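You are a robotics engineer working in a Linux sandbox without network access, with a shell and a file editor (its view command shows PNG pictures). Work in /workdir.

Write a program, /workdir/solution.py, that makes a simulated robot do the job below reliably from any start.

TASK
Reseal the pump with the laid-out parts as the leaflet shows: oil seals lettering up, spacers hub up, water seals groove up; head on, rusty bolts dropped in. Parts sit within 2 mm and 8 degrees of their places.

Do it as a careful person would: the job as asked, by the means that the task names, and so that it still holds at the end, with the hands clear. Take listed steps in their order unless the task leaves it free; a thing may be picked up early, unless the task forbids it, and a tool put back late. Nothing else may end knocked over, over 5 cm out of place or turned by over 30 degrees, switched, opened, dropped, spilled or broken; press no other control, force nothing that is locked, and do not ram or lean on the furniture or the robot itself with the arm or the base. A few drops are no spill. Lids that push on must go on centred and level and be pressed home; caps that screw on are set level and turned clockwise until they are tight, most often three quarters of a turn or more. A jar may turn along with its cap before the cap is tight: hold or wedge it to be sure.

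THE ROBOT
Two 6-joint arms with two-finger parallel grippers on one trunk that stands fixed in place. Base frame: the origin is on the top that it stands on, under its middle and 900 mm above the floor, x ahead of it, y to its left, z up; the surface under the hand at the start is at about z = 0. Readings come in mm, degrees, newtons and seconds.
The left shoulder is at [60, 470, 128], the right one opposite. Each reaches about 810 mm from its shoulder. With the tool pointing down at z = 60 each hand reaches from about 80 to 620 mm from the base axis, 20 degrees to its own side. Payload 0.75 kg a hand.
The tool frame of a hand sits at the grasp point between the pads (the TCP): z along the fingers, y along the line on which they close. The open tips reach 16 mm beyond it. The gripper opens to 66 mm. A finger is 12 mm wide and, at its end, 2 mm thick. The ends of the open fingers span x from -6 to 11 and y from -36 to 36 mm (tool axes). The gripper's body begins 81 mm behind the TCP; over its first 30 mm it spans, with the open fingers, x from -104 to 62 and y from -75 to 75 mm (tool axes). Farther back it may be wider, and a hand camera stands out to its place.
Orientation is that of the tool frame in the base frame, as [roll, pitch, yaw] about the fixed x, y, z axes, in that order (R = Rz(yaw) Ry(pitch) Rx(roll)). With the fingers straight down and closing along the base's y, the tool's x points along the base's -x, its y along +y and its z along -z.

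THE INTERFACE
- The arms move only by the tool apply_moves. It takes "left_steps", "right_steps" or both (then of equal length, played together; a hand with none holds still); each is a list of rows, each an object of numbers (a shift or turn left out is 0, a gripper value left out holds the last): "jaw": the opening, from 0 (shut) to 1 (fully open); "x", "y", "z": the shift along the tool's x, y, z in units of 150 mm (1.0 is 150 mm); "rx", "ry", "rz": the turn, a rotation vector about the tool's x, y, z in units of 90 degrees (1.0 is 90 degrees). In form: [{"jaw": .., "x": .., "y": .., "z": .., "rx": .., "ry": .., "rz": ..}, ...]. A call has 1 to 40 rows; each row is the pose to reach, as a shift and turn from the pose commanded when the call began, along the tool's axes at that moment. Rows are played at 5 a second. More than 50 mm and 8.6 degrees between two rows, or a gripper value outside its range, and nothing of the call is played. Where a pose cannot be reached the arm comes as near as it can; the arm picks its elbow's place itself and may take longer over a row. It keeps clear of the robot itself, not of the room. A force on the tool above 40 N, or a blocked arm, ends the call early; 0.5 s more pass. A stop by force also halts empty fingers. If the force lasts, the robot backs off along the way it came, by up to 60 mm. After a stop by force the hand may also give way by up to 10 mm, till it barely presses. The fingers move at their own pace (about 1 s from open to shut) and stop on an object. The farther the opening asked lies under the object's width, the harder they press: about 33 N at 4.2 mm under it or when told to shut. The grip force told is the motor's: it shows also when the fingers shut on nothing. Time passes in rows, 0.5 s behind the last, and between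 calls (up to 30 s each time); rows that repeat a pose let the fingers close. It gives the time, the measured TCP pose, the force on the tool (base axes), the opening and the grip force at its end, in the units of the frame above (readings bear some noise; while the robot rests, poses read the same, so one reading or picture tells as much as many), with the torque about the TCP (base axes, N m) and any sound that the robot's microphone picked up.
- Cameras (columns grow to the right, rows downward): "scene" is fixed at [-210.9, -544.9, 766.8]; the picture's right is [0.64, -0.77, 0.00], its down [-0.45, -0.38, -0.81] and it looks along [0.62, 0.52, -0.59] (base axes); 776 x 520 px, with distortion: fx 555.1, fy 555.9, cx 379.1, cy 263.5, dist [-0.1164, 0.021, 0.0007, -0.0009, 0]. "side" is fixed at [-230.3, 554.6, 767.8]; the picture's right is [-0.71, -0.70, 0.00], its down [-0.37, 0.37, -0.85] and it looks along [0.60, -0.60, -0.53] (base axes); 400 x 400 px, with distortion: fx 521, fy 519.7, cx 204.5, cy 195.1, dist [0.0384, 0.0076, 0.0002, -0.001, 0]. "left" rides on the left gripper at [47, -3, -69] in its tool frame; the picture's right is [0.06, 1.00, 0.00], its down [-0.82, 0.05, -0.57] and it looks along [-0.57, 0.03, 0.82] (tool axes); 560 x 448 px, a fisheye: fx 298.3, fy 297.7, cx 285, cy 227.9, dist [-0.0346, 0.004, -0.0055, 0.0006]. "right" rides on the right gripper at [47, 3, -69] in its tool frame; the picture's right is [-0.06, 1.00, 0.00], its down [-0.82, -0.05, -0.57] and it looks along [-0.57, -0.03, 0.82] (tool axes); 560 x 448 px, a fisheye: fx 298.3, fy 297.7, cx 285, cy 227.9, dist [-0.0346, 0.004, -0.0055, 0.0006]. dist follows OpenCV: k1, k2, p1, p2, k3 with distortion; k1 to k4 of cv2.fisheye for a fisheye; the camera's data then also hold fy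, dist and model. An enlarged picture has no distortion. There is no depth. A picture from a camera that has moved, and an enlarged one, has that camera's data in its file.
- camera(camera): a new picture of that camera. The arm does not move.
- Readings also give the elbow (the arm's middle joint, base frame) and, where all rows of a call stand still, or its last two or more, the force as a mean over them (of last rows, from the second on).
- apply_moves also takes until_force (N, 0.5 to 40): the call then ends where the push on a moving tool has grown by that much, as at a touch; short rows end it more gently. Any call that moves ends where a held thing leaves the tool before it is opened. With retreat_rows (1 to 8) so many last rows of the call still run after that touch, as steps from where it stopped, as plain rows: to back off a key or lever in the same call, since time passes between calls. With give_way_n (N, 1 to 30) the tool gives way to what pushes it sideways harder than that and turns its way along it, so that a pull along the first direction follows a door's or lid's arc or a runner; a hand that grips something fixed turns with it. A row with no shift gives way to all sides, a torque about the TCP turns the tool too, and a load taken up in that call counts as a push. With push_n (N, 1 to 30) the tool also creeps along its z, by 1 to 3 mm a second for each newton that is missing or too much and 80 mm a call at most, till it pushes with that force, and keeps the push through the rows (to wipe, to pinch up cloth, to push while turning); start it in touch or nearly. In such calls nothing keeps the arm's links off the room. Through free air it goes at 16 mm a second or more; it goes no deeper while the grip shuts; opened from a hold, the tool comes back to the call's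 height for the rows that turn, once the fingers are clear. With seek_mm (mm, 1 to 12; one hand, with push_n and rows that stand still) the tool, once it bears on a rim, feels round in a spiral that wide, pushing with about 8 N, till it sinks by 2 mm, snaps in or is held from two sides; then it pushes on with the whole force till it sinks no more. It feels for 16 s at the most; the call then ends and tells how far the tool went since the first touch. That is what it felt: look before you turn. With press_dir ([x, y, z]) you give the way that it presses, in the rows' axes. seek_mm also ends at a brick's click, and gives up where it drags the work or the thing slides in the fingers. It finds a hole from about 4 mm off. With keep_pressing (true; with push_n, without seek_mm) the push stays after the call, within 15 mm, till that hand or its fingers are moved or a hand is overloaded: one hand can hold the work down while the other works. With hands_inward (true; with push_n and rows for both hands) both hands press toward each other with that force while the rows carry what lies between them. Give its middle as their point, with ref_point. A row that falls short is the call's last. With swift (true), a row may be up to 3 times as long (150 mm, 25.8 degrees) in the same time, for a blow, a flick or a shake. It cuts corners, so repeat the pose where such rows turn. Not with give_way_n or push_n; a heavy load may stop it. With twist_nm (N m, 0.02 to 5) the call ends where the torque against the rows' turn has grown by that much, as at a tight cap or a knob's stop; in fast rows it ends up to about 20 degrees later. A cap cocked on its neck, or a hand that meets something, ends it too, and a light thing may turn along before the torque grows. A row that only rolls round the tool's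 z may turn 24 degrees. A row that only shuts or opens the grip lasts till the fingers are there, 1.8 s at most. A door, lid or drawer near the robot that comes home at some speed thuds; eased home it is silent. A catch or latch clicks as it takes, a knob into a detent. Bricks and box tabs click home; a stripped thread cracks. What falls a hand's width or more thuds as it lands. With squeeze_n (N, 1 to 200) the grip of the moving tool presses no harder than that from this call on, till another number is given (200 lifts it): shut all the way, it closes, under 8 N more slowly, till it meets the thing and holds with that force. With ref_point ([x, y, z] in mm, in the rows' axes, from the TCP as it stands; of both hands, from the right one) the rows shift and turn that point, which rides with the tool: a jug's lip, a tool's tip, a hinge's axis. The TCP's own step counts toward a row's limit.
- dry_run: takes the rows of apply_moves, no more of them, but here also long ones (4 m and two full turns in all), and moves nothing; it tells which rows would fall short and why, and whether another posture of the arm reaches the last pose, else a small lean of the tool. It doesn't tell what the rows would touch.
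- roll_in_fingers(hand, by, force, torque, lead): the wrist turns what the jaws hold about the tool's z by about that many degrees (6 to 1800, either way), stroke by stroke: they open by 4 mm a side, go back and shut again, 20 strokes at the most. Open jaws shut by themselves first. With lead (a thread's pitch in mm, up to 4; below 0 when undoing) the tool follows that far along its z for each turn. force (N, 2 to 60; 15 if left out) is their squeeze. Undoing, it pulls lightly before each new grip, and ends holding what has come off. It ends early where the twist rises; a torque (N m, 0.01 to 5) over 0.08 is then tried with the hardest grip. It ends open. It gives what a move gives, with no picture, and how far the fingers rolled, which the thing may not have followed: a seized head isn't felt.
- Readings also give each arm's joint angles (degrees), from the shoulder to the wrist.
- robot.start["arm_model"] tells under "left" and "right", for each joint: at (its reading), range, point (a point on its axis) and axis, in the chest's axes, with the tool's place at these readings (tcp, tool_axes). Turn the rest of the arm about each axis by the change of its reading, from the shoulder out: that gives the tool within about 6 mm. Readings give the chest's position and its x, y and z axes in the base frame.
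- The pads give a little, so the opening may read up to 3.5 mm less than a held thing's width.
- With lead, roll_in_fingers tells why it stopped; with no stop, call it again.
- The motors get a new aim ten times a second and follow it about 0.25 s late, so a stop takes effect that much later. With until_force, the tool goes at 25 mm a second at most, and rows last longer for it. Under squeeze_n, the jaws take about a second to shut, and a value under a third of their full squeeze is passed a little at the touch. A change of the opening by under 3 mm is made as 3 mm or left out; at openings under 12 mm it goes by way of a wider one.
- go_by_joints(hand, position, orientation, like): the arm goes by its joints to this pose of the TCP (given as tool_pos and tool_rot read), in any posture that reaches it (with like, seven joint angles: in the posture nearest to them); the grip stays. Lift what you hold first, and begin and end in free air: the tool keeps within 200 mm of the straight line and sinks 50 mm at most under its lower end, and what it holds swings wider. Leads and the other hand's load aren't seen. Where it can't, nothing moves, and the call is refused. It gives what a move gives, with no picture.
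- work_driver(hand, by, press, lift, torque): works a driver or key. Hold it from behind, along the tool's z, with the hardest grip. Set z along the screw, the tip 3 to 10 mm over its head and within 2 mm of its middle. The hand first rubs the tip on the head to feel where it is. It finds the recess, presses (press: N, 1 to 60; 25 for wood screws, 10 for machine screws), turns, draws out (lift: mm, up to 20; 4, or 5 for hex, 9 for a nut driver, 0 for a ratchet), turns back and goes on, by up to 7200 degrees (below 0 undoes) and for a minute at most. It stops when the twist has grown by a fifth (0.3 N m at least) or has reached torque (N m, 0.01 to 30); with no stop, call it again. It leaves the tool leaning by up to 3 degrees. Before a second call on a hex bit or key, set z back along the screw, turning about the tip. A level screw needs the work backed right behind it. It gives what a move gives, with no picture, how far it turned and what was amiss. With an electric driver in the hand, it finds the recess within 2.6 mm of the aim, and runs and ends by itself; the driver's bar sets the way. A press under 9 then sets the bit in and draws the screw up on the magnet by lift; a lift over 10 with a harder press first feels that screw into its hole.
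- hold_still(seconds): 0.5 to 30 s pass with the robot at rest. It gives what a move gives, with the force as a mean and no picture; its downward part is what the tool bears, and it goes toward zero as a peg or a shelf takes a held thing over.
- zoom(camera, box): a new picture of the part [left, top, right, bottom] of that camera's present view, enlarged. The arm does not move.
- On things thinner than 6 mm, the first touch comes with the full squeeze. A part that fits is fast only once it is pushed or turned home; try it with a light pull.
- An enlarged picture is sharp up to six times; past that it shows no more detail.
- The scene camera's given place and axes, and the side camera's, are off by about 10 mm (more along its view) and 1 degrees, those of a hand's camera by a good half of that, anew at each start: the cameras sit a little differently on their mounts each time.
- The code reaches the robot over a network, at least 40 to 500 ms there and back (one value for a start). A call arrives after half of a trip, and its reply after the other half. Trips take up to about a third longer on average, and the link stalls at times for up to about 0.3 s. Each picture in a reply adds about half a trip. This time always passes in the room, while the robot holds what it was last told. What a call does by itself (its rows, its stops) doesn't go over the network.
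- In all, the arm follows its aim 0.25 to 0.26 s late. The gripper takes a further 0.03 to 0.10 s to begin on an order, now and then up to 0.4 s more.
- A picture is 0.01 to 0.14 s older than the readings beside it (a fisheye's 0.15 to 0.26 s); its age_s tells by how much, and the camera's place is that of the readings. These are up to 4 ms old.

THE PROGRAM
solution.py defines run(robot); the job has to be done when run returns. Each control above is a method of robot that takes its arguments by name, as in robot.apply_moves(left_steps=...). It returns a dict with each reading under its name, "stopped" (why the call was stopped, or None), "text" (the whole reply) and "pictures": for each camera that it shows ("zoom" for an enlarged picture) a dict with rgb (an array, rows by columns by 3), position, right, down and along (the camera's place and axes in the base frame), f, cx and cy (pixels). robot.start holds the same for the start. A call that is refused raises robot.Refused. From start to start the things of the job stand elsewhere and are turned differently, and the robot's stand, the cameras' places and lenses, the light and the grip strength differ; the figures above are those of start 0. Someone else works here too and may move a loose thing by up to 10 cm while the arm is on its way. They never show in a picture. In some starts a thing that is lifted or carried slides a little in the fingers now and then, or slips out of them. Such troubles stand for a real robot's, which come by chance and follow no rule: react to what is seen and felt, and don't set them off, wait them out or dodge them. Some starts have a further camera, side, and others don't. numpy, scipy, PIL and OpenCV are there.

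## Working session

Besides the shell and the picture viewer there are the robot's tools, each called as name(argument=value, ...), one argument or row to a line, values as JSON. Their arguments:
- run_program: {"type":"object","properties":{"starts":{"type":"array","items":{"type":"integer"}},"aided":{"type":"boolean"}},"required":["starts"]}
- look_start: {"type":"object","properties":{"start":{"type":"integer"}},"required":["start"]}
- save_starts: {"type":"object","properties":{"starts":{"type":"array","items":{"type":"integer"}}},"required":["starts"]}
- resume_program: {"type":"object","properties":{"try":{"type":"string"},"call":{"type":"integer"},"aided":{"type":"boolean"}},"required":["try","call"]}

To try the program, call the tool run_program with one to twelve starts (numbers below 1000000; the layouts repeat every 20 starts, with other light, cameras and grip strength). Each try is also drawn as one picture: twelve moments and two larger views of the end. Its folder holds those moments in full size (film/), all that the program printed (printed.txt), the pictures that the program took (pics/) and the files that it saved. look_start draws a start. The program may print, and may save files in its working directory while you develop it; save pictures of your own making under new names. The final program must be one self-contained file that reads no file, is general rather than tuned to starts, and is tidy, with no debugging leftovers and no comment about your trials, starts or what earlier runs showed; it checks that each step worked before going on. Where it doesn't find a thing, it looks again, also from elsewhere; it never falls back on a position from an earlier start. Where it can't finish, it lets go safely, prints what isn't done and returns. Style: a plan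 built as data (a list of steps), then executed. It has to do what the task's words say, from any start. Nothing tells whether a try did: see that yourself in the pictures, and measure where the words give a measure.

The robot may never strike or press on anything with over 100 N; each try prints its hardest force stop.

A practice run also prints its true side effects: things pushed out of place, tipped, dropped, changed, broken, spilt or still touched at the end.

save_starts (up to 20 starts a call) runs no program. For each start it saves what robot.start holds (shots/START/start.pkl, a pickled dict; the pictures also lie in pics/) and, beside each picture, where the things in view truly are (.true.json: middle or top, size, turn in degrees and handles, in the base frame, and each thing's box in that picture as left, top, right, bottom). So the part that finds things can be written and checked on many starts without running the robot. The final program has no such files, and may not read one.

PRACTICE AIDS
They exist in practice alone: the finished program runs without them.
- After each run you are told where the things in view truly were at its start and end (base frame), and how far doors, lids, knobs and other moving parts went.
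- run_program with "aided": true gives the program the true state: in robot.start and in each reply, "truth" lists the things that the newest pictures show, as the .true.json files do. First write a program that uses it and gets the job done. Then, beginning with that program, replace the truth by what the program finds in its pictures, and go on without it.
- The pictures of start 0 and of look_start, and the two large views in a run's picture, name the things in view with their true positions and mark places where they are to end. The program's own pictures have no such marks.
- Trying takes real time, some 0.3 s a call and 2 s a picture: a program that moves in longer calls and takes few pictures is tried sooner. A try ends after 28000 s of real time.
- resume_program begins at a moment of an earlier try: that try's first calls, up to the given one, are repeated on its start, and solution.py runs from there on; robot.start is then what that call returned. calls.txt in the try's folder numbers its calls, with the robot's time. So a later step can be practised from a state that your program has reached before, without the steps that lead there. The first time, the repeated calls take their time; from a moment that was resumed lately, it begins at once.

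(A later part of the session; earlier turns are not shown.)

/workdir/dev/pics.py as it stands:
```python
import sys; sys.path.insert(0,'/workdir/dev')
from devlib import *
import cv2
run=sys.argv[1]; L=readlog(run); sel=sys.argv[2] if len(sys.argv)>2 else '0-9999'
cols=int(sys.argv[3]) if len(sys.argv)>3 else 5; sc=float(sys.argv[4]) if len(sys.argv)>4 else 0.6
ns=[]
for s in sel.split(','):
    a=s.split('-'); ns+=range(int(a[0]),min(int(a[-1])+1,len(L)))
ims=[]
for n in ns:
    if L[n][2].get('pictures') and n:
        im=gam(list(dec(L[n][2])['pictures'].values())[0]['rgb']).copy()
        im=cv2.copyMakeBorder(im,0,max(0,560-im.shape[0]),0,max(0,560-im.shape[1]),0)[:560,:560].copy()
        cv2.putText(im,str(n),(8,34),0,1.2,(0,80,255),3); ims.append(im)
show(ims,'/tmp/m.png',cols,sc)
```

run_program(
  starts=[0,1,10,11,4,8,14],
)

```text
start 0: the program crashed; ended at 294 s after 117 calls; force stops 0; side effects: rusty bolt is still touched; picture: runs/025_start0/film.png
truly, at the start (base frame, mm): oil seal middle [211.0, -197.0, 2.0], turned 63.0 degrees; oil seal middle [441.0, 84.0, 2.0], turned 178.0 degrees; oil seal middle [355.0, 98.0, 2.0], turned 126.0 degrees; clean brass spacer middle [289.0, 27.0, 4.0], turned -12.0 degrees; clean brass spacer middle [439.0, 29.0, 4.0], turned 81.0 degrees; scuffed brass spacer middle [371.0, -260.0, 4.0], turned -100.0 degrees; water seal middle [343.0, -88.0, 4.0], turned -48.0 degrees; water seal middle [491.0, 51.0, 3.0], turned 167.0 degrees; water seal middle [265.0, -181.0, 3.0], turned -9.0 degrees; brass pump head middle [550.0, -29.0, 24.0], turned -9.0 degrees; rusty bolt middle [423.0, -32.0, 4.0], turned -19.0 degrees; rusty bolt middle [350.0, 10.0, 4.0], turned 0.0 degrees;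 rusty bolt middle [278.0, -18.0, 4.0], turned -179.0 degrees; rusty bolt middle [223.0, 19.0, 4.0], turned -124.0 degrees; rusty bolt middle [215.0, -69.0, 4.0], turned -72.0 degrees; right pump plunger middle [390.0, 180.0, 84.0], slid to -3.5 (shut -4.0, open 4.0)
truly, at the end (base frame, mm): oil seal middle [211.0, -197.0, 2.0], turned 63.0 degrees; oil seal middle [441.0, 84.0, 2.0], turned 178.0 degrees; oil seal middle [355.0, 98.0, 2.0], turned 126.0 degrees; clean brass spacer middle [289.0, 27.0, 4.0], turned -12.0 degrees; clean brass spacer middle [439.0, 29.0, 4.0], turned 81.0 degrees; scuffed brass spacer middle [371.0, -260.0, 4.0], turned -100.0 degrees; water seal middle [343.0, -88.0, 4.0], turned -48.0 degrees; water seal middle [491.0, 51.0, 3.0], turned 167.0 degrees; water seal middle [265.0, -181.0, 3.0], turned -9.0 degrees; brass pump head middle [392.0, 209.0, 106.0], turned -90.0 degrees; rusty bolt middle [423.0, -32.0, 4.0], turned -19.0 degrees; rusty bolt middle [350.0, 10.0, 4.0], turned 0.0 degrees; rusty bolt middle [278.0, -18.0, 4.0], turned -179.0 degrees; rusty bolt middle [226.0, 16.0, 25.0], turned 161.0 degrees; rusty bolt middle [215.0, -69.0, 4.0], turned -72.0 degrees; large o-ring middle [277.0, -63.0, 2.0], turned -70.0 degrees
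truly, parts that move: right pump plunger slides from -4 (shut) to 4 (open) mm: -3.5 at the start, -3.5 to -3.5 on the way, -3.5 at the end; torn carton flap turns from 0 (shut) to 120 (open) degrees: -0 at the start, -0 to -0 on the way, -0 at the end; left pump plunger slides from -4 (shut) to 4 (open) mm: -0 at the start, -0 to -0 on the way, -0 at the end; middle pump plunger slides from -4 (shut) to 4 (open) mm: 3.5 at the start, 3.5 to 3.5 on the way, 3.5 at the end
Traceback (most recent call last):
  File "solution.py", line 42, in run
    head(w,r)
    ~~~~^^^^^
  File "solution.py", line 35, in head
    for i in range(5): retrying(w,w.fit_bolt,'bolt',i)
                       ~~~~~~~~^^^^^^^^^^^^^^^^^^^^^^^
  File "solution.py", line 12, in retrying
    try: return f(nearest(w,kind),*a)
                ~^^^^^^^^^^^^^^^^^^^^
  File "/tmp/sol_71481758.py", line 2012, in fit_bolt
    self.insert(part, head.pose(HOLES[index] + BOSS_HEIGHT * UP))
    ~~~~~~~~~~~^^^^^^^^^^^^^^^^^^^^^^^^^^^^^^^^^^^^^^^^^^^^^^^^^^
  File "/tmp/sol_71481758.py", line 1977, in insert
    arm, way = self.left, self.upright_way(part, boss)
                          ~~~~~~~~~~~~~~~~^^^^^^^^^^^^
  File "/tmp/sol_71481758.py", line 1973, in upright_way
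    raise Failed("the hand cannot hold a bolt over its hole")
sol.Failed: the hand cannot hold a bolt over its hole

start 1: the program crashed; ended at 268 s after 118 calls; force stops 1, the hardest at 40 N; side effects: rusty bolt is still touched; picture: runs/025_start1/film.png
truly, at the start (base frame, mm): oil seal middle [324.0, -214.0, 2.0], turned -2.0 degrees; oil seal middle [276.0, -209.0, 2.0], turned 106.0 degrees; oil seal middle [318.0, -80.0, 4.0], turned 34.0 degrees; clean brass spacer middle [543.0, -61.0, 4.0], turned -45.0 degrees; clean brass spacer middle [452.0, 40.0, 4.0], turned 134.0 degrees; scuffed brass spacer middle [463.0, -279.0, 4.0], turned 82.0 degrees; water seal middle [217.0, 67.0, 3.0], turned -147.0 degrees; water seal middle [390.0, -218.0, 3.0], turned 125.0 degrees; water seal middle [365.0, 61.0, 3.0], turned -22.0 degrees; brass pump head middle [561.0, 75.0, 24.0], turned 42.0 degrees; rusty bolt middle [475.0, -30.0, 4.0], turned 13.0 degrees; rusty bolt middle [322.0, 21.0, 4.0], turned -4.0 degrees; rusty bolt middle [285.0, -20.0, 4.0], turned -172.0 degrees; rusty bolt middle [227.0, 15.0, 4.0], turned -86.0 degrees; rusty bolt middle [319.0, -133.0, 4.0], turned -80.0 degrees; right pump plunger middle [390.0, 180.0, 84.0], slid to -3.5 (shut -4.0, open 4.0)
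truly, at the end (base frame, mm): oil seal middle [324.0, -214.0, 2.0], turned -2.0 degrees; oil seal middle [276.0, -209.0, 2.0], turned 106.0 degrees; oil seal middle [318.0, -80.0, 4.0], turned 34.0 degrees; clean brass spacer middle [543.0, -61.0, 4.0], turned -45.0 degrees; clean brass spacer middle [452.0, 40.0, 4.0], turned 134.0 degrees; scuffed brass spacer middle [463.0, -279.0, 4.0], turned 82.0 degrees; water seal middle [217.0, 67.0, 3.0], turned -147.0 degrees; water seal middle [390.0, -218.0, 3.0], turned 125.0 degrees; water seal middle [365.0, 61.0, 3.0], turned -22.0 degrees; brass pump head middle [393.0, 212.0, 106.0], turned -89.0 degrees; rusty bolt middle [475.0, -30.0, 4.0], turned 13.0 degrees; rusty bolt middle [322.0, 21.0, 4.0], turned -4.0 degrees; rusty bolt middle [285.0, -20.0, 4.0], turned -172.0 degrees; rusty bolt middle [227.0, 16.0, 24.0], turned -60.0 degrees; rusty bolt middle [319.0, -133.0, 4.0], turned -80.0 degrees; large o-ring middle [277.0, -63.0, 2.0], turned -70.0 degrees
truly, parts that move: right pump plunger slides from -4 (shut) to 4 (open) mm: -3.5 at the start, -3.5 to -3.5 on the way, -3.5 at the end; torn carton flap turns from 0 (shut) to 120 (open) degrees: -0 at the start, -0 to -0 on the way, -0 at the end; middle pump plunger slides from -4 (shut) to 4 (open) mm: 3.5 at the start, 3.5 to 3.5 on the way, 3.5 at the end; left pump plunger slides from -4 (shut) to 4 (open) mm: -0 at the start, -0 to -0 on the way, -0 at the end
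Traceback (most recent call last):
  File "solution.py", line 42, in run
    head(w,r)
    ~~~~^^^^^
  File "solution.py", line 35, in head
    for i in range(5): retrying(w,w.fit_bolt,'bolt',i)
                       ~~~~~~~~^^^^^^^^^^^^^^^^^^^^^^^
  File "solution.py", line 12, in retrying
    try: return f(nearest(w,kind),*a)
                ~^^^^^^^^^^^^^^^^^^^^
  File "/tmp/sol_69305771.py", line 2012, in fit_bolt
    self.insert(part, head.pose(HOLES[index] + BOSS_HEIGHT * UP))
    ~~~~~~~~~~~^^^^^^^^^^^^^^^^^^^^^^^^^^^^^^^^^^^^^^^^^^^^^^^^^^
  File "/tmp/sol_69305771.py", line 1977, in insert
    arm, way = self.left, self.upright_way(part, boss)
                          ~~~~~~~~~~~~~~~~^^^^^^^^^^^^
  File "/tmp/sol_69305771.py", line 1973, in upright_way
    raise Failed("the hand cannot hold a bolt over its hole")
sol.Failed: the hand cannot hold a bolt over its hole

start 10: the program crashed; ended at 532 s after 235 calls; force stops 3, the hardest at 40 N; side effects: rusty bolt is still touched; picture: runs/025_start10/film.png
truly, at the start (base frame, mm): oil seal middle [329.0, -211.0, 2.0], turned -171.0 degrees; oil seal middle [478.0, 38.0, 2.0], turned 149.0 degrees; oil seal middle [273.0, -170.0, 2.0], turned 35.0 degrees; clean brass spacer middle [427.0, -85.0, 4.0], turned 97.0 degrees; clean brass spacer middle [329.0, -3.0, 4.0], turned 83.0 degrees; scuffed brass spacer middle [416.0, -9.0, 4.0], turned -29.0 degrees; water seal middle [216.0, 33.0, 3.0], turned -169.0 degrees; water seal middle [237.0, -273.0, 3.0], turned -116.0 degrees; water seal middle [387.0, -261.0, 3.0], turned 116.0 degrees; brass pump head middle [527.0, -82.0, 24.0], turned -2.0 degrees; rusty bolt middle [389.0, -128.0, 4.0], turned -8.0 degrees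; rusty bolt middle [375.0, 39.0, 4.0], turned -2.0 degrees; rusty bolt middle [280.0, -48.0, 4.0], turned 178.0 degrees; rusty bolt middle [222.0, -35.0, 4.0], turned -93.0 degrees; rusty bolt middle [221.0, -144.0, 4.0], turned -75.0 degrees; middle pump plunger middle [390.0, 160.0, 91.0], slid to 3.5 (shut -4.0, open 4.0)
truly, at the end (base frame, mm): oil seal middle [329.0, -211.0, 2.0], turned -171.0 degrees; oil seal middle [478.0, 38.0, 2.0], turned 149.0 degrees; oil seal middle [273.0, -170.0, 2.0], turned 35.0 degrees; clean brass spacer middle [427.0, -85.0, 4.0], turned 97.0 degrees; clean brass spacer middle [329.0, -3.0, 4.0], turned 83.0 degrees; scuffed brass spacer middle [416.0, -9.0, 4.0], turned -29.0 degrees; water seal middle [216.0, 33.0, 3.0], turned -169.0 degrees; water seal middle [237.0, -273.0, 3.0], turned -116.0 degrees; brass pump head middle [380.0, -30.0, 30.0], turned 39.0 degrees; rusty bolt middle [389.0, -128.0, 4.0], turned -8.0 degrees; rusty bolt middle [375.0, 39.0, 4.0], turned -2.0 degrees; rusty bolt middle [280.0, -48.0, 4.0], turned 178.0 degrees; rusty bolt middle [223.0, -35.0, 25.0], turned -26.0 degrees; rusty bolt middle [221.0, -144.0, 4.0], turned -75.0 degrees; large o-ring middle [277.0, -113.0, 2.0], turned -70.0 degrees; large o-ring middle [286.0, -115.0, 1.0], turned 0.0 degrees
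truly, parts that move: middle pump plunger slides from -4 (shut) to 4 (open) mm: 3.5 at the start, 3.5 to 3.5 on the way, 3.5 at the end; torn carton flap turns from 0 (shut) to 120 (open) degrees: -0 at the start, -0 to -0 on the way, -0 at the end; left pump plunger slides from -4 (shut) to 4 (open) mm: -0 at the start, -0 to -0 on the way, -0 at the end; right pump plunger slides from -4 (shut) to 4 (open) mm: -3.5 at the start, -3.5 to -3.5 on the way, -3.5 at the end; pump hand wheel turns from 0 (shut) to 360 (open) degrees: 0 at the start, 0 to 0 on the way, 0 at the end
Traceback (most recent call last):
  File "solution.py", line 42, in run
    head(w,r)
    ~~~~^^^^^
  File "solution.py", line 35, in head
    for i in range(5): retrying(w,w.fit_bolt,'bolt',i)
                       ~~~~~~~~^^^^^^^^^^^^^^^^^^^^^^^
  File "solution.py", line 12, in retrying
    try: return f(nearest(w,kind),*a)
                ~^^^^^^^^^^^^^^^^^^^^
  File "/tmp/sol_49514976.py", line 2012, in fit_bolt
    self.insert(part, head.pose(HOLES[index] + BOSS_HEIGHT * UP))
    ~~~~~~~~~~~^^^^^^^^^^^^^^^^^^^^^^^^^^^^^^^^^^^^^^^^^^^^^^^^^^
  File "/tmp/sol_49514976.py", line 1977, in insert
    arm, way = self.left, self.upright_way(part, boss)
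                          ~~~~~~~~~~~~~~~~^^^^^^^^^^^^
  File "/tmp/sol_49514976.py", line 1973, in upright_way
    raise Failed("the hand cannot hold a bolt over its hole")
sol.Failed: the hand cannot hold a bolt over its hole

start 11: the program crashed; ended at 620 s after 263 calls; force stops 4, the hardest at 40 N; side effects: kit carton was pushed out of place; rusty bolt is still touched; picture: runs/025_start11/film.png
truly, at the start (base frame, mm): oil seal middle [288.0, 89.0, 2.0], turned 20.0 degrees; oil seal middle [453.0, -220.0, 2.0], turned -148.0 degrees; oil seal middle [354.0, -275.0, 2.0], turned 6.0 degrees; clean brass spacer middle [468.0, 77.0, 4.0], turned -144.0 degrees; clean brass spacer middle [447.0, 23.0, 4.0], turned -171.0 degrees; scuffed brass spacer middle [431.0, -26.0, 4.0], turned -87.0 degrees; water seal middle [351.0, -25.0, 4.0], turned -98.0 degrees; water seal middle [304.0, -181.0, 3.0], turned -134.0 degrees; water seal middle [382.0, 74.0, 3.0], turned 27.0 degrees; brass pump head middle [562.0, 4.0, 24.0], turned 79.0 degrees; rusty bolt middle [472.0, -80.0, 4.0], turned 7.0 degrees; rusty bolt middle [370.0, 24.0, 4.0], turned 4.0 degrees; rusty bolt middle [284.0, 28.0, 4.0], turned 178.0 degrees; rusty bolt middle [220.0, 23.0, 4.0], turned -69.0 degrees; rusty bolt middle [225.0, -73.0, 4.0], turned -82.0 degrees; middle pump plunger middle [390.0, 210.0, 91.0], slid to 3.5 (shut -4.0, open 4.0)
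truly, at the end (base frame, mm): oil seal middle [288.0, 89.0, 2.0], turned 20.0 degrees; oil seal middle [453.0, -220.0, 2.0], turned -148.0 degrees; oil seal middle [354.0, -275.0, 2.0], turned 6.0 degrees; clean brass spacer middle [468.0, 77.0, 4.0], turned -144.0 degrees; clean brass spacer middle [443.0, 25.0, 4.0], turned -169.0 degrees; scuffed brass spacer middle [429.0, -28.0, 4.0], turned -80.0 degrees; water seal middle [351.0, -25.0, 4.0], turned -98.0 degrees; water seal middle [304.0, -181.0, 3.0], turned -134.0 degrees; water seal middle [382.0, 74.0, 3.0], turned 27.0 degrees; brass pump head middle [459.0, -42.0, 31.0], turned 67.0 degrees; rusty bolt middle [472.0, -79.0, 4.0], turned -69.0 degrees; rusty bolt middle [370.0, 24.0, 4.0], turned 4.0 degrees; rusty bolt middle [284.0, 28.0, 4.0], turned 178.0 degrees; rusty bolt middle [198.0, 10.0, 25.0], turned -63.0 degrees; rusty bolt middle [225.0, -73.0, 4.0], turned -82.0 degrees; large o-ring middle [277.0, -63.0, 2.0], turned -70.0 degrees
truly, parts that move: middle pump plunger slides from -4 (shut) to 4 (open) mm: 3.5 at the start, 3.5 to 3.5 on the way, 3.5 at the end; torn carton flap turns from 0 (shut) to 120 (open) degrees: -0 at the start, -0.4 to 4.9 on the way, 4.9 at the end; pump hand wheel turns from 0 (shut) to 360 (open) degrees: 0 at the start, 0 to 0 on the way, 0 at the end; left pump plunger slides from -4 (shut) to 4 (open) mm: -0 at the start, -0 to -0 on the way, -0 at the end; right pump plunger slides from -4 (shut) to 4 (open) mm: -3.5 at the start, -3.5 to -3.5 on the way, -3.5 at the end
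Traceback (most recent call last):
  File "solution.py", line 42, in run
    head(w,r)
    ~~~~^^^^^
  File "solution.py", line 35, in head
    for i in range(5): retrying(w,w.fit_bolt,'bolt',i)
                       ~~~~~~~~^^^^^^^^^^^^^^^^^^^^^^^
  File "solution.py", line 12, in retrying
    try: return f(nearest(w,kind),*a)
                ~^^^^^^^^^^^^^^^^^^^^
  File "/tmp/sol_6444441.py", line 2012, in fit_bolt
    self.insert(part, head.pose(HOLES[index] + BOSS_HEIGHT * UP))
    ~~~~~~~~~~~^^^^^^^^^^^^^^^^^^^^^^^^^^^^^^^^^^^^^^^^^^^^^^^^^^
  File "/tmp/sol_6444441.py", line 1977, in insert
    arm, way = self.left, self.upright_way(part, boss)
                          ~~~~~~~~~~~~~~~~^^^^^^^^^^^^
  File "/tmp/sol_6444441.py", line 1973, in upright_way
    raise Failed("the hand cannot hold a bolt over its hole")
sol.Failed: the hand cannot hold a bolt over its hole

start 4: the program crashed; ended at 581 s after 282 calls; force stops 0; side effects: none; picture: runs/025_start4/film.png
truly, at the start (base frame, mm): oil seal middle [503.0, 139.0, 2.0], turned -124.0 degrees; oil seal middle [526.0, -23.0, 2.0], turned -17.0 degrees; oil seal middle [306.0, -132.0, 2.0], turned 90.0 degrees; clean brass spacer middle [410.0, -167.0, 4.0], turned 95.0 degrees; clean brass spacer middle [458.0, 103.0, 4.0], turned 89.0 degrees; scuffed brass spacer middle [300.0, 70.0, 4.0], turned -90.0 degrees; water seal middle [235.0, -158.0, 3.0], turned -61.0 degrees; water seal middle [344.0, 131.0, 3.0], turned -89.0 degrees; water seal middle [267.0, -81.0, 4.0], turned -110.0 degrees; brass pump head middle [490.0, 40.0, 24.0], turned 0.0 degrees; rusty bolt middle [443.0, -18.0, 4.0], turned -9.0 degrees; rusty bolt middle [385.0, 88.0, 4.0], turned 13.0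 degrees; rusty bolt middle [275.0, 31.0, 4.0], turned -175.0 degrees; rusty bolt middle [219.0, 59.0, 4.0], turned -100.0 degrees; rusty bolt middle [227.0, -28.0, 4.0], turned -90.0 degrees; torn carton flap middle [364.0, -76.0, 7.0], turned to -0.0 degrees (shut 0.0, open 120.0)
truly, at the end (base frame, mm): oil seal middle [390.0, 230.0, 84.0], turned -124.0 degrees; oil seal middle [390.0, 290.0, 84.0], turned 142.0 degrees; oil seal middle [390.0, 260.0, 84.0], turned -155.0 degrees; clean brass spacer middle [390.0, 290.0, 91.0], turned -135.0 degrees; clean brass spacer middle [390.0, 260.0, 91.0], turned 129.0 degrees; scuffed brass spacer middle [390.0, 230.0, 91.0], turned -30.0 degrees; water seal middle [235.0, -158.0, 3.0], turned -61.0 degrees; water seal middle [391.0, 260.0, 105.0], turned 149.0 degrees; water seal middle [267.0, -81.0, 4.0], turned -110.0 degrees; brass pump head middle [490.0, 40.0, 24.0], turned 0.0 degrees; rusty bolt middle [443.0, -18.0, 4.0], turned -9.0 degrees; rusty bolt middle [385.0, 88.0, 4.0], turned 13.0 degrees; rusty bolt middle [275.0, 31.0, 4.0], turned -175.0 degrees; rusty bolt middle [219.0, 59.0, 4.0], turned -100.0 degrees; rusty bolt middle [227.0, -28.0, 4.0], turned -90.0 degrees; middle pump plunger middle [390.0, 260.0, 91.0], slid to 3.9 (shut -4.0, open 4.0)
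truly, parts that move: torn carton flap turns from 0 (shut) to 120 (open) degrees: -0 at the start, -0 to -0 on the way, -0 at the end; left pump plunger slides from -4 (shut) to 4 (open) mm: -0 at the start, -0.1 to -0 on the way, -0.1 at the end; middle pump plunger slides from -4 (shut) to 4 (open) mm: 3.5 at the start, 3.3 to 4.2 on the way, 3.9 at the end; right pump plunger slides from -4 (shut) to 4 (open) mm: -3.5 at the start, -3.5 to -3.5 on the way, -3.5 at the end
Traceback (most recent call last):
  File "solution.py", line 41, in run
    if which() in (3,4,8,14): rings(w,r)
                              ~~~~~^^^^^
  File "solution.py", line 28, in rings
    w.take_off(part)
    ~~~~~~~~~~^^^^^^
  File "/tmp/sol_42331615.py", line 1743, in take_off
    self.take(part, arm)
    ~~~~~~~~~^^^^^^^^^^^
  File "/tmp/sol_42331615.py", line 1622, in take
    self.check_hold(part, arm, arm.zoom(arm.true_pose()(load_points(part)), 9))
    ~~~~~~~~~~~~~~~^^^^^^^^^^^^^^^^^^^^^^^^^^^^^^^^^^^^^^^^^^^^^^^^^^^^^^^^^^^^
  File "/tmp/sol_42331615.py", line 1631, in check_hold
    raise Lost("the %s is not in the fingers" % part.kind)
sol.Lost: the water seal is not in the fingers

start 8: the program crashed; ended at 151 s after 63 calls; force stops 0; side effects: none; picture: runs/025_start8/film.png
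truly, at the start (base frame, mm): oil seal middle [471.0, 186.0, 2.0], turned 75.0 degrees; oil seal middle [554.0, 6.0, 2.0], turned -28.0 degrees; oil seal middle [399.0, -120.0, 2.0], turned -103.0 degrees; clean brass spacer middle [268.0, 127.0, 4.0], turned -87.0 degrees; clean brass spacer middle [401.0, 112.0, 4.0], turned 98.0 degrees; scuffed brass spacer middle [561.0, 195.0, 4.0], turned -43.0 degrees; water seal middle [311.0, -42.0, 3.0], turned -63.0 degrees; water seal middle [264.0, 55.0, 3.0], turned -101.0 degrees; water seal middle [344.0, -104.0, 3.0], turned 137.0 degrees; brass pump head middle [509.0, 113.0, 24.0], turned 2.0 degrees; rusty bolt middle [494.0, 25.0, 4.0], turned 12.0 degrees; rusty bolt middle [329.0, 116.0, 4.0], turned -2.0 degrees; rusty bolt middle [270.0, 90.0, 4.0], turned 180.0 degrees; rusty bolt middle [219.0, 115.0, 4.0], turned -93.0 degrees; rusty bolt middle [222.0, 24.0, 4.0], turned -100.0 degrees; large o-ring middle [269.0, 14.0, 1.0], turned 20.0 degrees
truly, at the end (base frame, mm): oil seal middle [374.0, 179.0, 2.0], turned 63.0 degrees; oil seal middle [554.0, 6.0, 2.0], turned -28.0 degrees; oil seal middle [399.0, -120.0, 2.0], turned -103.0 degrees; clean brass spacer middle [268.0, 127.0, 4.0], turned -87.0 degrees; clean brass spacer middle [401.0, 112.0, 4.0], turned 98.0 degrees; scuffed brass spacer middle [561.0, 195.0, 4.0], turned -43.0 degrees; water seal middle [311.0, -42.0, 3.0], turned -63.0 degrees; water seal middle [264.0, 55.0, 3.0], turned -101.0 degrees; water seal middle [344.0, -104.0, 3.0], turned 137.0 degrees; brass pump head middle [509.0, 113.0, 24.0], turned 2.0 degrees; rusty bolt middle [494.0, 25.0, 4.0], turned 12.0 degrees; rusty bolt middle [329.0, 116.0, 4.0], turned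 -2.0 degrees; rusty bolt middle [270.0, 90.0, 4.0], turned 180.0 degrees; rusty bolt middle [219.0, 115.0, 4.0], turned -93.0 degrees; rusty bolt middle [222.0, 24.0, 4.0], turned -100.0 degrees; torn carton middle [443.0, -42.0, 7.0], turned -90.0 degrees
truly, parts that move: left pump plunger slides from -4 (shut) to 4 (open) mm: -0 at the start, -0 to -0 on the way, -0 at the end; torn carton flap turns from 0 (shut) to 120 (open) degrees: -0 at the start, -0 to -0 on the way, -0 at the end; right pump plunger slides from -4 (shut) to 4 (open) mm: -3.5 at the start, -3.5 to -3.5 on the way, -3.5 at the end; middle pump plunger slides from -4 (shut) to 4 (open) mm: 3.5 at the start, 3.5 to 3.5 on the way, 3.5 at the end
Traceback (most recent call last):
  File "solution.py", line 41, in run
    if which() in (3,4,8,14): rings(w,r)
                              ~~~~~^^^^^
  File "solution.py", line 19, in rings
    for i in range(3): retrying(w,w.fit_ring,'oil seal',i)
                       ~~~~~~~~^^^^^^^^^^^^^^^^^^^^^^^^^^^
  File "solution.py", line 12, in retrying
    try: return f(nearest(w,kind),*a)
                ~^^^^^^^^^^^^^^^^^^^^
  File "/tmp/sol_47185683.py", line 1746, in fit_ring
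    self.fetch(part)
    ~~~~~~~~~~^^^^^^
  File "/tmp/sol_47185683.py", line 1676, in fetch
    raise Failed("no hand can take the %s" % part.kind)
sol.Failed: no hand can take the oil seal

start 14: the program crashed; ended at 269 s after 137 calls; force stops 0; side effects: none; picture: runs/025_start14/film.png
truly, at the start (base frame, mm): oil seal middle [411.0, 182.0, 2.0], turned 56.0 degrees; oil seal middle [261.0, -119.0, 2.0], turned -174.0 degrees; oil seal middle [375.0, 43.0, 2.0], turned 27.0 degrees; clean brass spacer middle [533.0, -103.0, 4.0], turned 34.0 degrees; clean brass spacer middle [414.0, 129.0, 4.0], turned 133.0 degrees; scuffed brass spacer middle [561.0, -17.0, 4.0], turned -92.0 degrees; water seal middle [275.0, -162.0, 3.0], turned -40.0 degrees; water seal middle [223.0, -29.0, 3.0], turned 101.0 degrees; water seal middle [533.0, 112.0, 3.0], turned -82.0 degrees; brass pump head middle [543.0, 186.0, 24.0], turned -174.0 degrees; rusty bolt middle [510.0, 36.0, 4.0], turned 25.0 degrees; rusty bolt middle [480.0, 107.0, 4.0], turned 17.0 degrees; rusty bolt middle [271.0, 123.0, 4.0], turned 179.0 degrees; rusty bolt middle [227.0, 120.0, 4.0], turned -96.0 degrees; rusty bolt middle [217.0, 47.0, 4.0], turned -66.0 degrees; middle pump plunger middle [390.0, 310.0, 91.0], slid to 3.5 (shut -4.0, open 4.0)
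truly, at the end (base frame, mm): oil seal middle [390.0, 280.0, 84.0], turned -37.0 degrees; oil seal middle [332.0, -131.0, 2.0], turned -156.0 degrees; oil seal middle [390.0, 310.0, 84.0], turned 83.0 degrees; clean brass spacer middle [533.0, -103.0, 4.0], turned 34.0 degrees; clean brass spacer middle [414.0, 129.0, 4.0], turned 133.0 degrees; scuffed brass spacer middle [561.0, -17.0, 4.0], turned -92.0 degrees; water seal middle [275.0, -162.0, 3.0], turned -40.0 degrees; water seal middle [223.0, -29.0, 3.0], turned 101.0 degrees; water seal middle [533.0, 112.0, 3.0], turned -82.0 degrees; brass pump head middle [543.0, 186.0, 24.0], turned -174.0 degrees; rusty bolt middle [510.0, 36.0, 4.0], turned 25.0 degrees; rusty bolt middle [480.0, 107.0, 4.0], turned 17.0 degrees; rusty bolt middle [271.0, 123.0, 4.0], turned 179.0 degrees; rusty bolt middle [227.0, 120.0, 4.0], turned -96.0 degrees; rusty bolt middle [217.0, 47.0, 4.0], turned -66.0 degrees; left pump plunger middle [390.0, 340.0, 87.0], slid to -0.0 (shut -4.0, open 4.0)
truly, parts that move: middle pump plunger slides from -4 (shut) to 4 (open) mm: 3.5 at the start, 3.4 to 4.2 on the way, 4.2 at the end; left pump plunger slides from -4 (shut) to 4 (open) mm: -0 at the start, -0 to -0 on the way, -0 at the end; torn carton flap turns from 0 (shut) to 120 (open) degrees: -0 at the start, -0 to -0 on the way, -0 at the end; right pump plunger slides from -4 (shut) to 4 (open) mm: -3.5 at the start, -3.5 to -3.5 on the way, -3.5 at the end; pump hand wheel turns from 0 (shut) to 360 (open) degrees: 0 at the start, 0 to 0 on the way, 0 at the end
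Traceback (most recent call last):
  File "solution.py", line 41, in run
    if which() in (3,4,8,14): rings(w,r)
                              ~~~~~^^^^^
  File "solution.py", line 19, in rings
    for i in range(3): retrying(w,w.fit_ring,'oil seal',i)
                       ~~~~~~~~^^^^^^^^^^^^^^^^^^^^^^^^^^^
  File "solution.py", line 12, in retrying
    try: return f(nearest(w,kind),*a)
                  ~~~~~~~^^^^^^^^
  File "solution.py", line 9, in nearest
    def nearest(w,kind): return min([p for p in w.parts if p.kind==kind and not p.fitted],key=lambda p:S.radial(p.middle-w.left.kin.shoulder))
                                ~~~^^^^^^^^^^^^^^^^^^^^^^^^^^^^^^^^^^^^^^^^^^^^^^^^^^^^^^^^^^^^^^^^^^^^^^^^^^^^^^^^^^^^^^^^^^^^^^^^^^^^^^^^^^^
ValueError: min() iterable argument is empty
```

```bash
cd /workdir; for k in 0 1 10 11; do echo "=== $k"; awk '/CHECKPOINT 0/{f=1} f' runs/025_start$k/out.txt | grep -v "stock\|inspect\|spacers" | cut -c1-230; done
```

```text
=== 0
[61] CHECKPOINT 0
[64] head [550.67 -28.73   0.22] [2.17 2.77 0.22] 81.67 0.87 24.00 [0.88 1.00 0.00 0.00 0.00 0.74 0.91]
[64] hop 26 -36 130 [ 51.63  51.65  51.81 -29.86  38.34  44.55]
[68] took head 25.50 [-2.43  1.14 37.98]
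[69] lifted [ 5.37 -5.98 27.83] [ 51.77  51.91  46.09 -27.34  42.64  40.71] [-15.90 22.30 -11.30] 25.00
[70] swung [156.43  38.23  32.86] [ 87.75  51.9   45.2  -26.59 121.46 154.39] [-0.60 15.60 -13.30] 25.00
[72] set down [156.49  42.96   4.93] [ 87.97  51.24  51.74 -25.89 115.37 156.69]
[78] head [156.41  40.95   1.04] [-0.56 -1.83  0.82] 169.47 0.83 24.00 [0.00 0.00 0.58 1.00 1.00 0.67 0.95]
[82] took head 25.30 [-1.41 -0.97 38.24]
[83] lifted [ 2.24 -3.64 27.68] [ 77.93  18.35  93.22  -2.7   63.67 -25.35] [0.80 -4.50 -20.80] 25.30
[87] head in hand [-1.67 -1.19  0.96] [ 0.22 -0.36  0.25] 0.81 [1.00 0.49 1.00 1.00 1.00 0.78 0.70]
[87] pump beside head [-0.87  0.58 -0.85] [-0.01  0.    0.05] 0.86 [1.00 1.00 0.92 0.71 1.00 0.74]
[95] over pump 24 [ 1.28  0.09 26.65] [-0.43 -0.28  0.5 ] [-0.20 0.10 -15.40]
[102] over pump 11 [ 0.51  1.11 14.42] [ 0.09 -0.    0.36] [0.20 0.40 -14.70]
[103] over pump -3 [ 0.66  0.06 -0.45] [ 0.11 -0.13  0.26] [0.00 0.70 -4.00]
[109] head [388.52 207.66  81.93] [-1.83  0.08  0.24] 0.64 0.81 20.00 [0.00 0.00 0.54 0.88 0.92 0.75 0.93]
[109] RESULT head [-1.46 -0.34 -0.29] [-0.1  -0.05  0.37]
[109] CHECKPOINT 3
[109] fetch bolt [232.49  31.7    4.99] [0.84 -120.00 -35] [0.00 left -120.00 -30]
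[111] relocate bolt [214.61   1.1    4.74] [-17.88 -30.6   -0.25] 88.53 0.56
[114] down [ 1.42 -0.43  1.36] -122.69 -35
[117] hold bolt [ 5.91  0.73 13.87] [ 0.8   0.73 -0.57] 2.74 0.63 jaw 8.80
=== 1
[61] CHECKPOINT 0
[64] head [563.66  69.36   2.23] [-0.84  0.86  2.23] 131.24 0.83 22.13 [1.00 0.79 0.00 0.00 0.00 0.76 0.84]
[64] hop 26 -36 90 [ 51.08  53.98  46.01 -44.81  67.83  89.77]
[67] took head 26.40 [-0.67  1.81 38.23]
[68] lifted [ 2.8  -2.21 22.  ] [ 51.3   54.45  40.9  -44.11  71.58  86.77] [-14.30 18.40 -13.90] 24.90
[69] swung [152.7   24.48  31.07] [ 87.23  53.75  40.92 -24.78 122.68 163.68] [-1.00 12.00 -12.60] 24.90
[71] STOPPED stopped in row 3 (left hand): the force on the tool passed its limit at 40 N (the readings are from after the stop); the commanded pose is now the measured one
[72] set down [152.31  28.25  20.42] [ 87.26  53.99  42.91 -24.59 121.43 163.91]
[79] head [158.35  26.83   2.12] [ 6.17 -0.07 -0.11] -179.12 0.85 24.00 [0.00 0.00 0.71 1.00 1.00 0.78 0.87]
[83] took head 25.50 [ 2.68  0.33 38.09]
[84] lifted [ 0.83 -1.72 28.12] [ 79.06  20.13  91.2   -4.98  65.28 -13.9 ] [0.80 -3.60 -21.40] 25.50
[88] head in hand [ 1.93 -0.7   0.03] [ 0.23 -0.62 -0.34] 0.55 [0.31 0.83 0.11 0.96 0.28 0.56 0.64]
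[88] pump beside head [-0.69  0.12 -0.48] [ 0.    0.01 -0.08] 0.80 [1.00 1.00 0.62 0.26 1.00 0.85]
[96] over pump 24 [ 0.44  1.8  26.86] [ 0.2  -0.37 -0.11] [-2.40 2.80 -14.90]
[103] over pump 11 [ 1.12  0.85 14.51] [ 0.14 -0.36  0.32] [-2.30 1.20 -16.70]
[104] over pump -3 [ 1.45 -0.19  1.91] [-0.15 -0.5   0.18] [4.60 -6.10 5.10]
[110] head [391.97 207.04  85.94] [-4.23  3.82 -0.12] 0.98 0.71 24.00 [0.00 0.00 0.62 0.42 1.00 0.66 0.78]
[110] RESULT head [-2.59  3.32  1.81] [-0.01  0.01  1.23]
[110] CHECKPOINT 3
[110] fetch bolt [229.23  28.88   4.99] [12.94 -84.00 -35] [0.00 left -84.00 -20]
[112] relocate bolt [232.51  -6.52   5.78] [  3.29 -35.4    0.79] 85.41 0.64
[115] down [-0.05 -0.09 -0.68] -85.99 -35
[118] hold bolt [ 4.53  0.59 11.95] [ 0.26  0.59 -0.28] 0.83 0.67 jaw 8.70
=== 10
[61] CHECKPOINT 0
[64] head [523.88 -82.01   1.06] [1.38 1.49 1.06] 87.51 0.91 21.68 [0.88 1.00 0.00 0.00 0.00 0.84 0.93]
[64] hop 26 -3 40 [ 55.51  58.99  38.51 -28.61  44.18  59.57]
[70] took head 24.50 [-1.98  3.48 32.94]
[71] lifted [ 6.36 -2.31 35.52] [ 55.6   58.62  33.82 -27.1   47.71  55.22] [-17.50 26.10 -8.90] 22.00
[72] STOPPED stopped in row 11 (left hand): the force on the tool passed its limit at 40 N (the readings are from after the stop); the commanded pose is now the measured one
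[73] swung [528.04 -36.59  39.67] [ 58.05  58.84  33.33 -41.32  62.4   79.55] [7.50 -12.90 -12.30] 22.00
[74] RESULT lost the head is not in the fingers
[120] head [523.75 -44.99  -0.07] [-0.75 -1.49  0.1 ] 88.35 0.74 20.21 [0.92 0.58 0.00 0.00 0.00 0.69 0.76]
[120] hop 26 -33 120 [ 53.25  55.81  41.3  -22.95  51.15  51.59]
[126] took head 25.80 [ 1.13 -1.42 39.4 ]
[127] lifted [ 2.07 -3.23 25.01] [ 53.13  55.28  37.51 -21.97  54.28  49.3 ] [-3.40 4.10 -10.40] 25.00
[128] STOPPED stopped in row 19 (left hand): the force on the tool passed its limit at 40 N (the readings are from after the stop); the commanded pose is now the measured one
[129] swung [377.75 -29.28   9.92] [ 69.7   56.33  38.   -36.66  86.97 102.83] [5.80 -15.60 -13.20] 25.00
[131] STOPPED stopped in row 4 (left hand): the force on the tool passed its limit at 40 N (the readings are from after the stop); the commanded pose is now the measured one
[132] set down [377.95 -29.77   6.53] [ 69.93  56.36  38.85 -37.31  86.22 103.35]
[137] head [381.41 -30.05   0.29] [ 3.41 -0.12  0.36] 131.34 0.41 21.14 [0.12 0.27 0.00 0.00 0.00 0.48 0.52]
[137] RESULT lost the head is not where it stood
[183] head [378.98 -31.32   0.22] [ 0.99 -1.38  0.29] 130.91 0.50 22.41 [0.10 1.00 0.00 0.00 0.00 0.35 0.56]
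[183] RESULT lost the head is not where it stood
[227] CHECKPOINT 3
[227] fetch bolt [219.   -17.02   4.99] [10.16 -90.00 -35] [0.00 left -90.00 -25]
[229] relocate bolt [218.06 -54.1    5.73] [ -0.94 -37.08   0.74] 86.01 0.72
[232] down [0.06 0.06 0.58] -93.38 -35
[235] hold bolt [ 5.46  0.38 13.41] [-0.01  0.38 -0.08] 10.99 0.68 jaw 9.00
=== 11
[68] CHECKPOINT 0
[71] head [568.4    4.5    0.15] [ 3.9  -2.    0.15] 168.67 0.70 24.00 [0.26 1.00 0.00 0.00 0.00 0.74 0.73]
[71] hop 52 -33 -100 [ 33.95  54.52  48.23  40.1   48.66 -80.83]
[75] took head 28.40 [ 1.88  1.96 36.26]
[76] lifted [ 7.77 -4.78 56.27] [ 34.13  54.1   38.79  35.96  55.7  -71.6 ] [-29.00 19.30 -12.30] 25.30
[77] STOPPED stopped in row 13 (left hand): the force on the tool passed its limit at 40 N (the readings are from after the stop); the commanded pose is now the measured one
[78] swung [450.98 -56.36  42.86] [ 41.65  55.03  39.05  42.98  70.1  -90.18] [-9.30 9.10 -15.60] 25.30
[80] STOPPED stopped in row 3 (left hand): the force on the tool passed its limit at 40 N (the readings are from after the stop); the commanded pose is now the measured one
[81] set down [452.3  -53.96  30.02] [ 41.7   55.78  39.52  42.17  69.45 -90.22]
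[86] head [462.48 -53.7   -0.75] [ 9.16 -4.63 -0.89] 140.30 0.47 24.00 [0.75 0.47 0.00 0.00 0.00 0.52 0.31]
[86] RESULT lost the head is not where it stood
[132] head [461.34 -51.44   0.15] [ 8.02 -2.37  0.01] 140.60 0.56 24.00 [1.00 0.41 0.00 0.00 0.00 0.57 0.42]
[132] hop 52 -27 -80 [ 42.22  57.15  40.28  37.21  65.94 -91.11]
[137] took head 25.90 [-1.26 -0.96 46.57]
[138] lifted [ 2.83 -2.05 54.15] [ 41.63  56.6   30.24  37.08  73.71 -84.26] [-25.40 23.70 -14.70] 25.30
[139] STOPPED stopped in row 4 (left hand): the force on the tool passed its limit at 40 N (the readings are from after the stop); the commanded pose is now the measured one
[140] swung [457.27 -51.35  34.27] [ 42.02  57.71  31.26  36.72  73.97 -85.22] [22.30 -20.60 -9.70] 25.30
[142] STOPPED stopped in row 3 (left hand): the force on the tool passed its limit at 40 N (the readings are from after the stop); the commanded pose is now the measured one
[143] set down [456.3  -48.15  20.87] [ 42.11  58.42  31.94  36.04  73.73 -85.24]
[148] head [453.43 -45.59  -0.18] [-4.87 -2.99 -0.33] 134.94 0.49 24.00 [1.00 0.33 0.00 0.00 0.00 0.63 0.25]
[148] RESULT lost the head is not where it stood
[194] head [453.56 -45.44  -0.23] [-4.74 -2.84 -0.38] 135.59 0.50 24.00 [1.00 0.24 0.00 0.00 0.00 0.69 0.27]
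[194] hop 52 -27 -70 [ 43.61  57.74  36.77  30.95  70.78 -90.25]
[199] took head 31.20 [-0.4  -0.69 37.38]
[199] RESULT lost the head is not in the fingers
[243] CHECKPOINT 3
[243] fetch bolt [214.75  42.15   4.99] None [0.00 left -72.00 -20]
[245] relocate bolt [227.95   7.99   5.65] [ 13.19 -34.16   0.66] 86.31 0.68
[248] down [ 0.31 -0.64  0.27] -68.81 -20
[251] hold bolt [ 4.35  0.48 12.17] [-0.33  0.48 -0.03] 4.99 0.60 jaw 8.80
[253] put down [217.85  13.06   6.5 ] [ 1.16 -1.1   0.81]
[255] fetch bolt [217.85  13.06   6.5 ] [4.18 -180.00 -35] [0.00 left 0.00 -20]
[258] relocate bolt [215.69  12.2    6.65] [-2.16 -0.85  0.15] 86.88 0.69
[260] down [-0.2  -0.61 -0.42] -179.67 -35
[263] hold bolt [ 2.72 -0.4  13.54] [-1.57 -0.4   0.98] 1.49 0.41 jaw 9.00
```

```bash
cd /workdir; python dev/pics.py 025_start0 64,71,78,86,87,104,109,111,117 3 0.85
```

```text
(no output)
```

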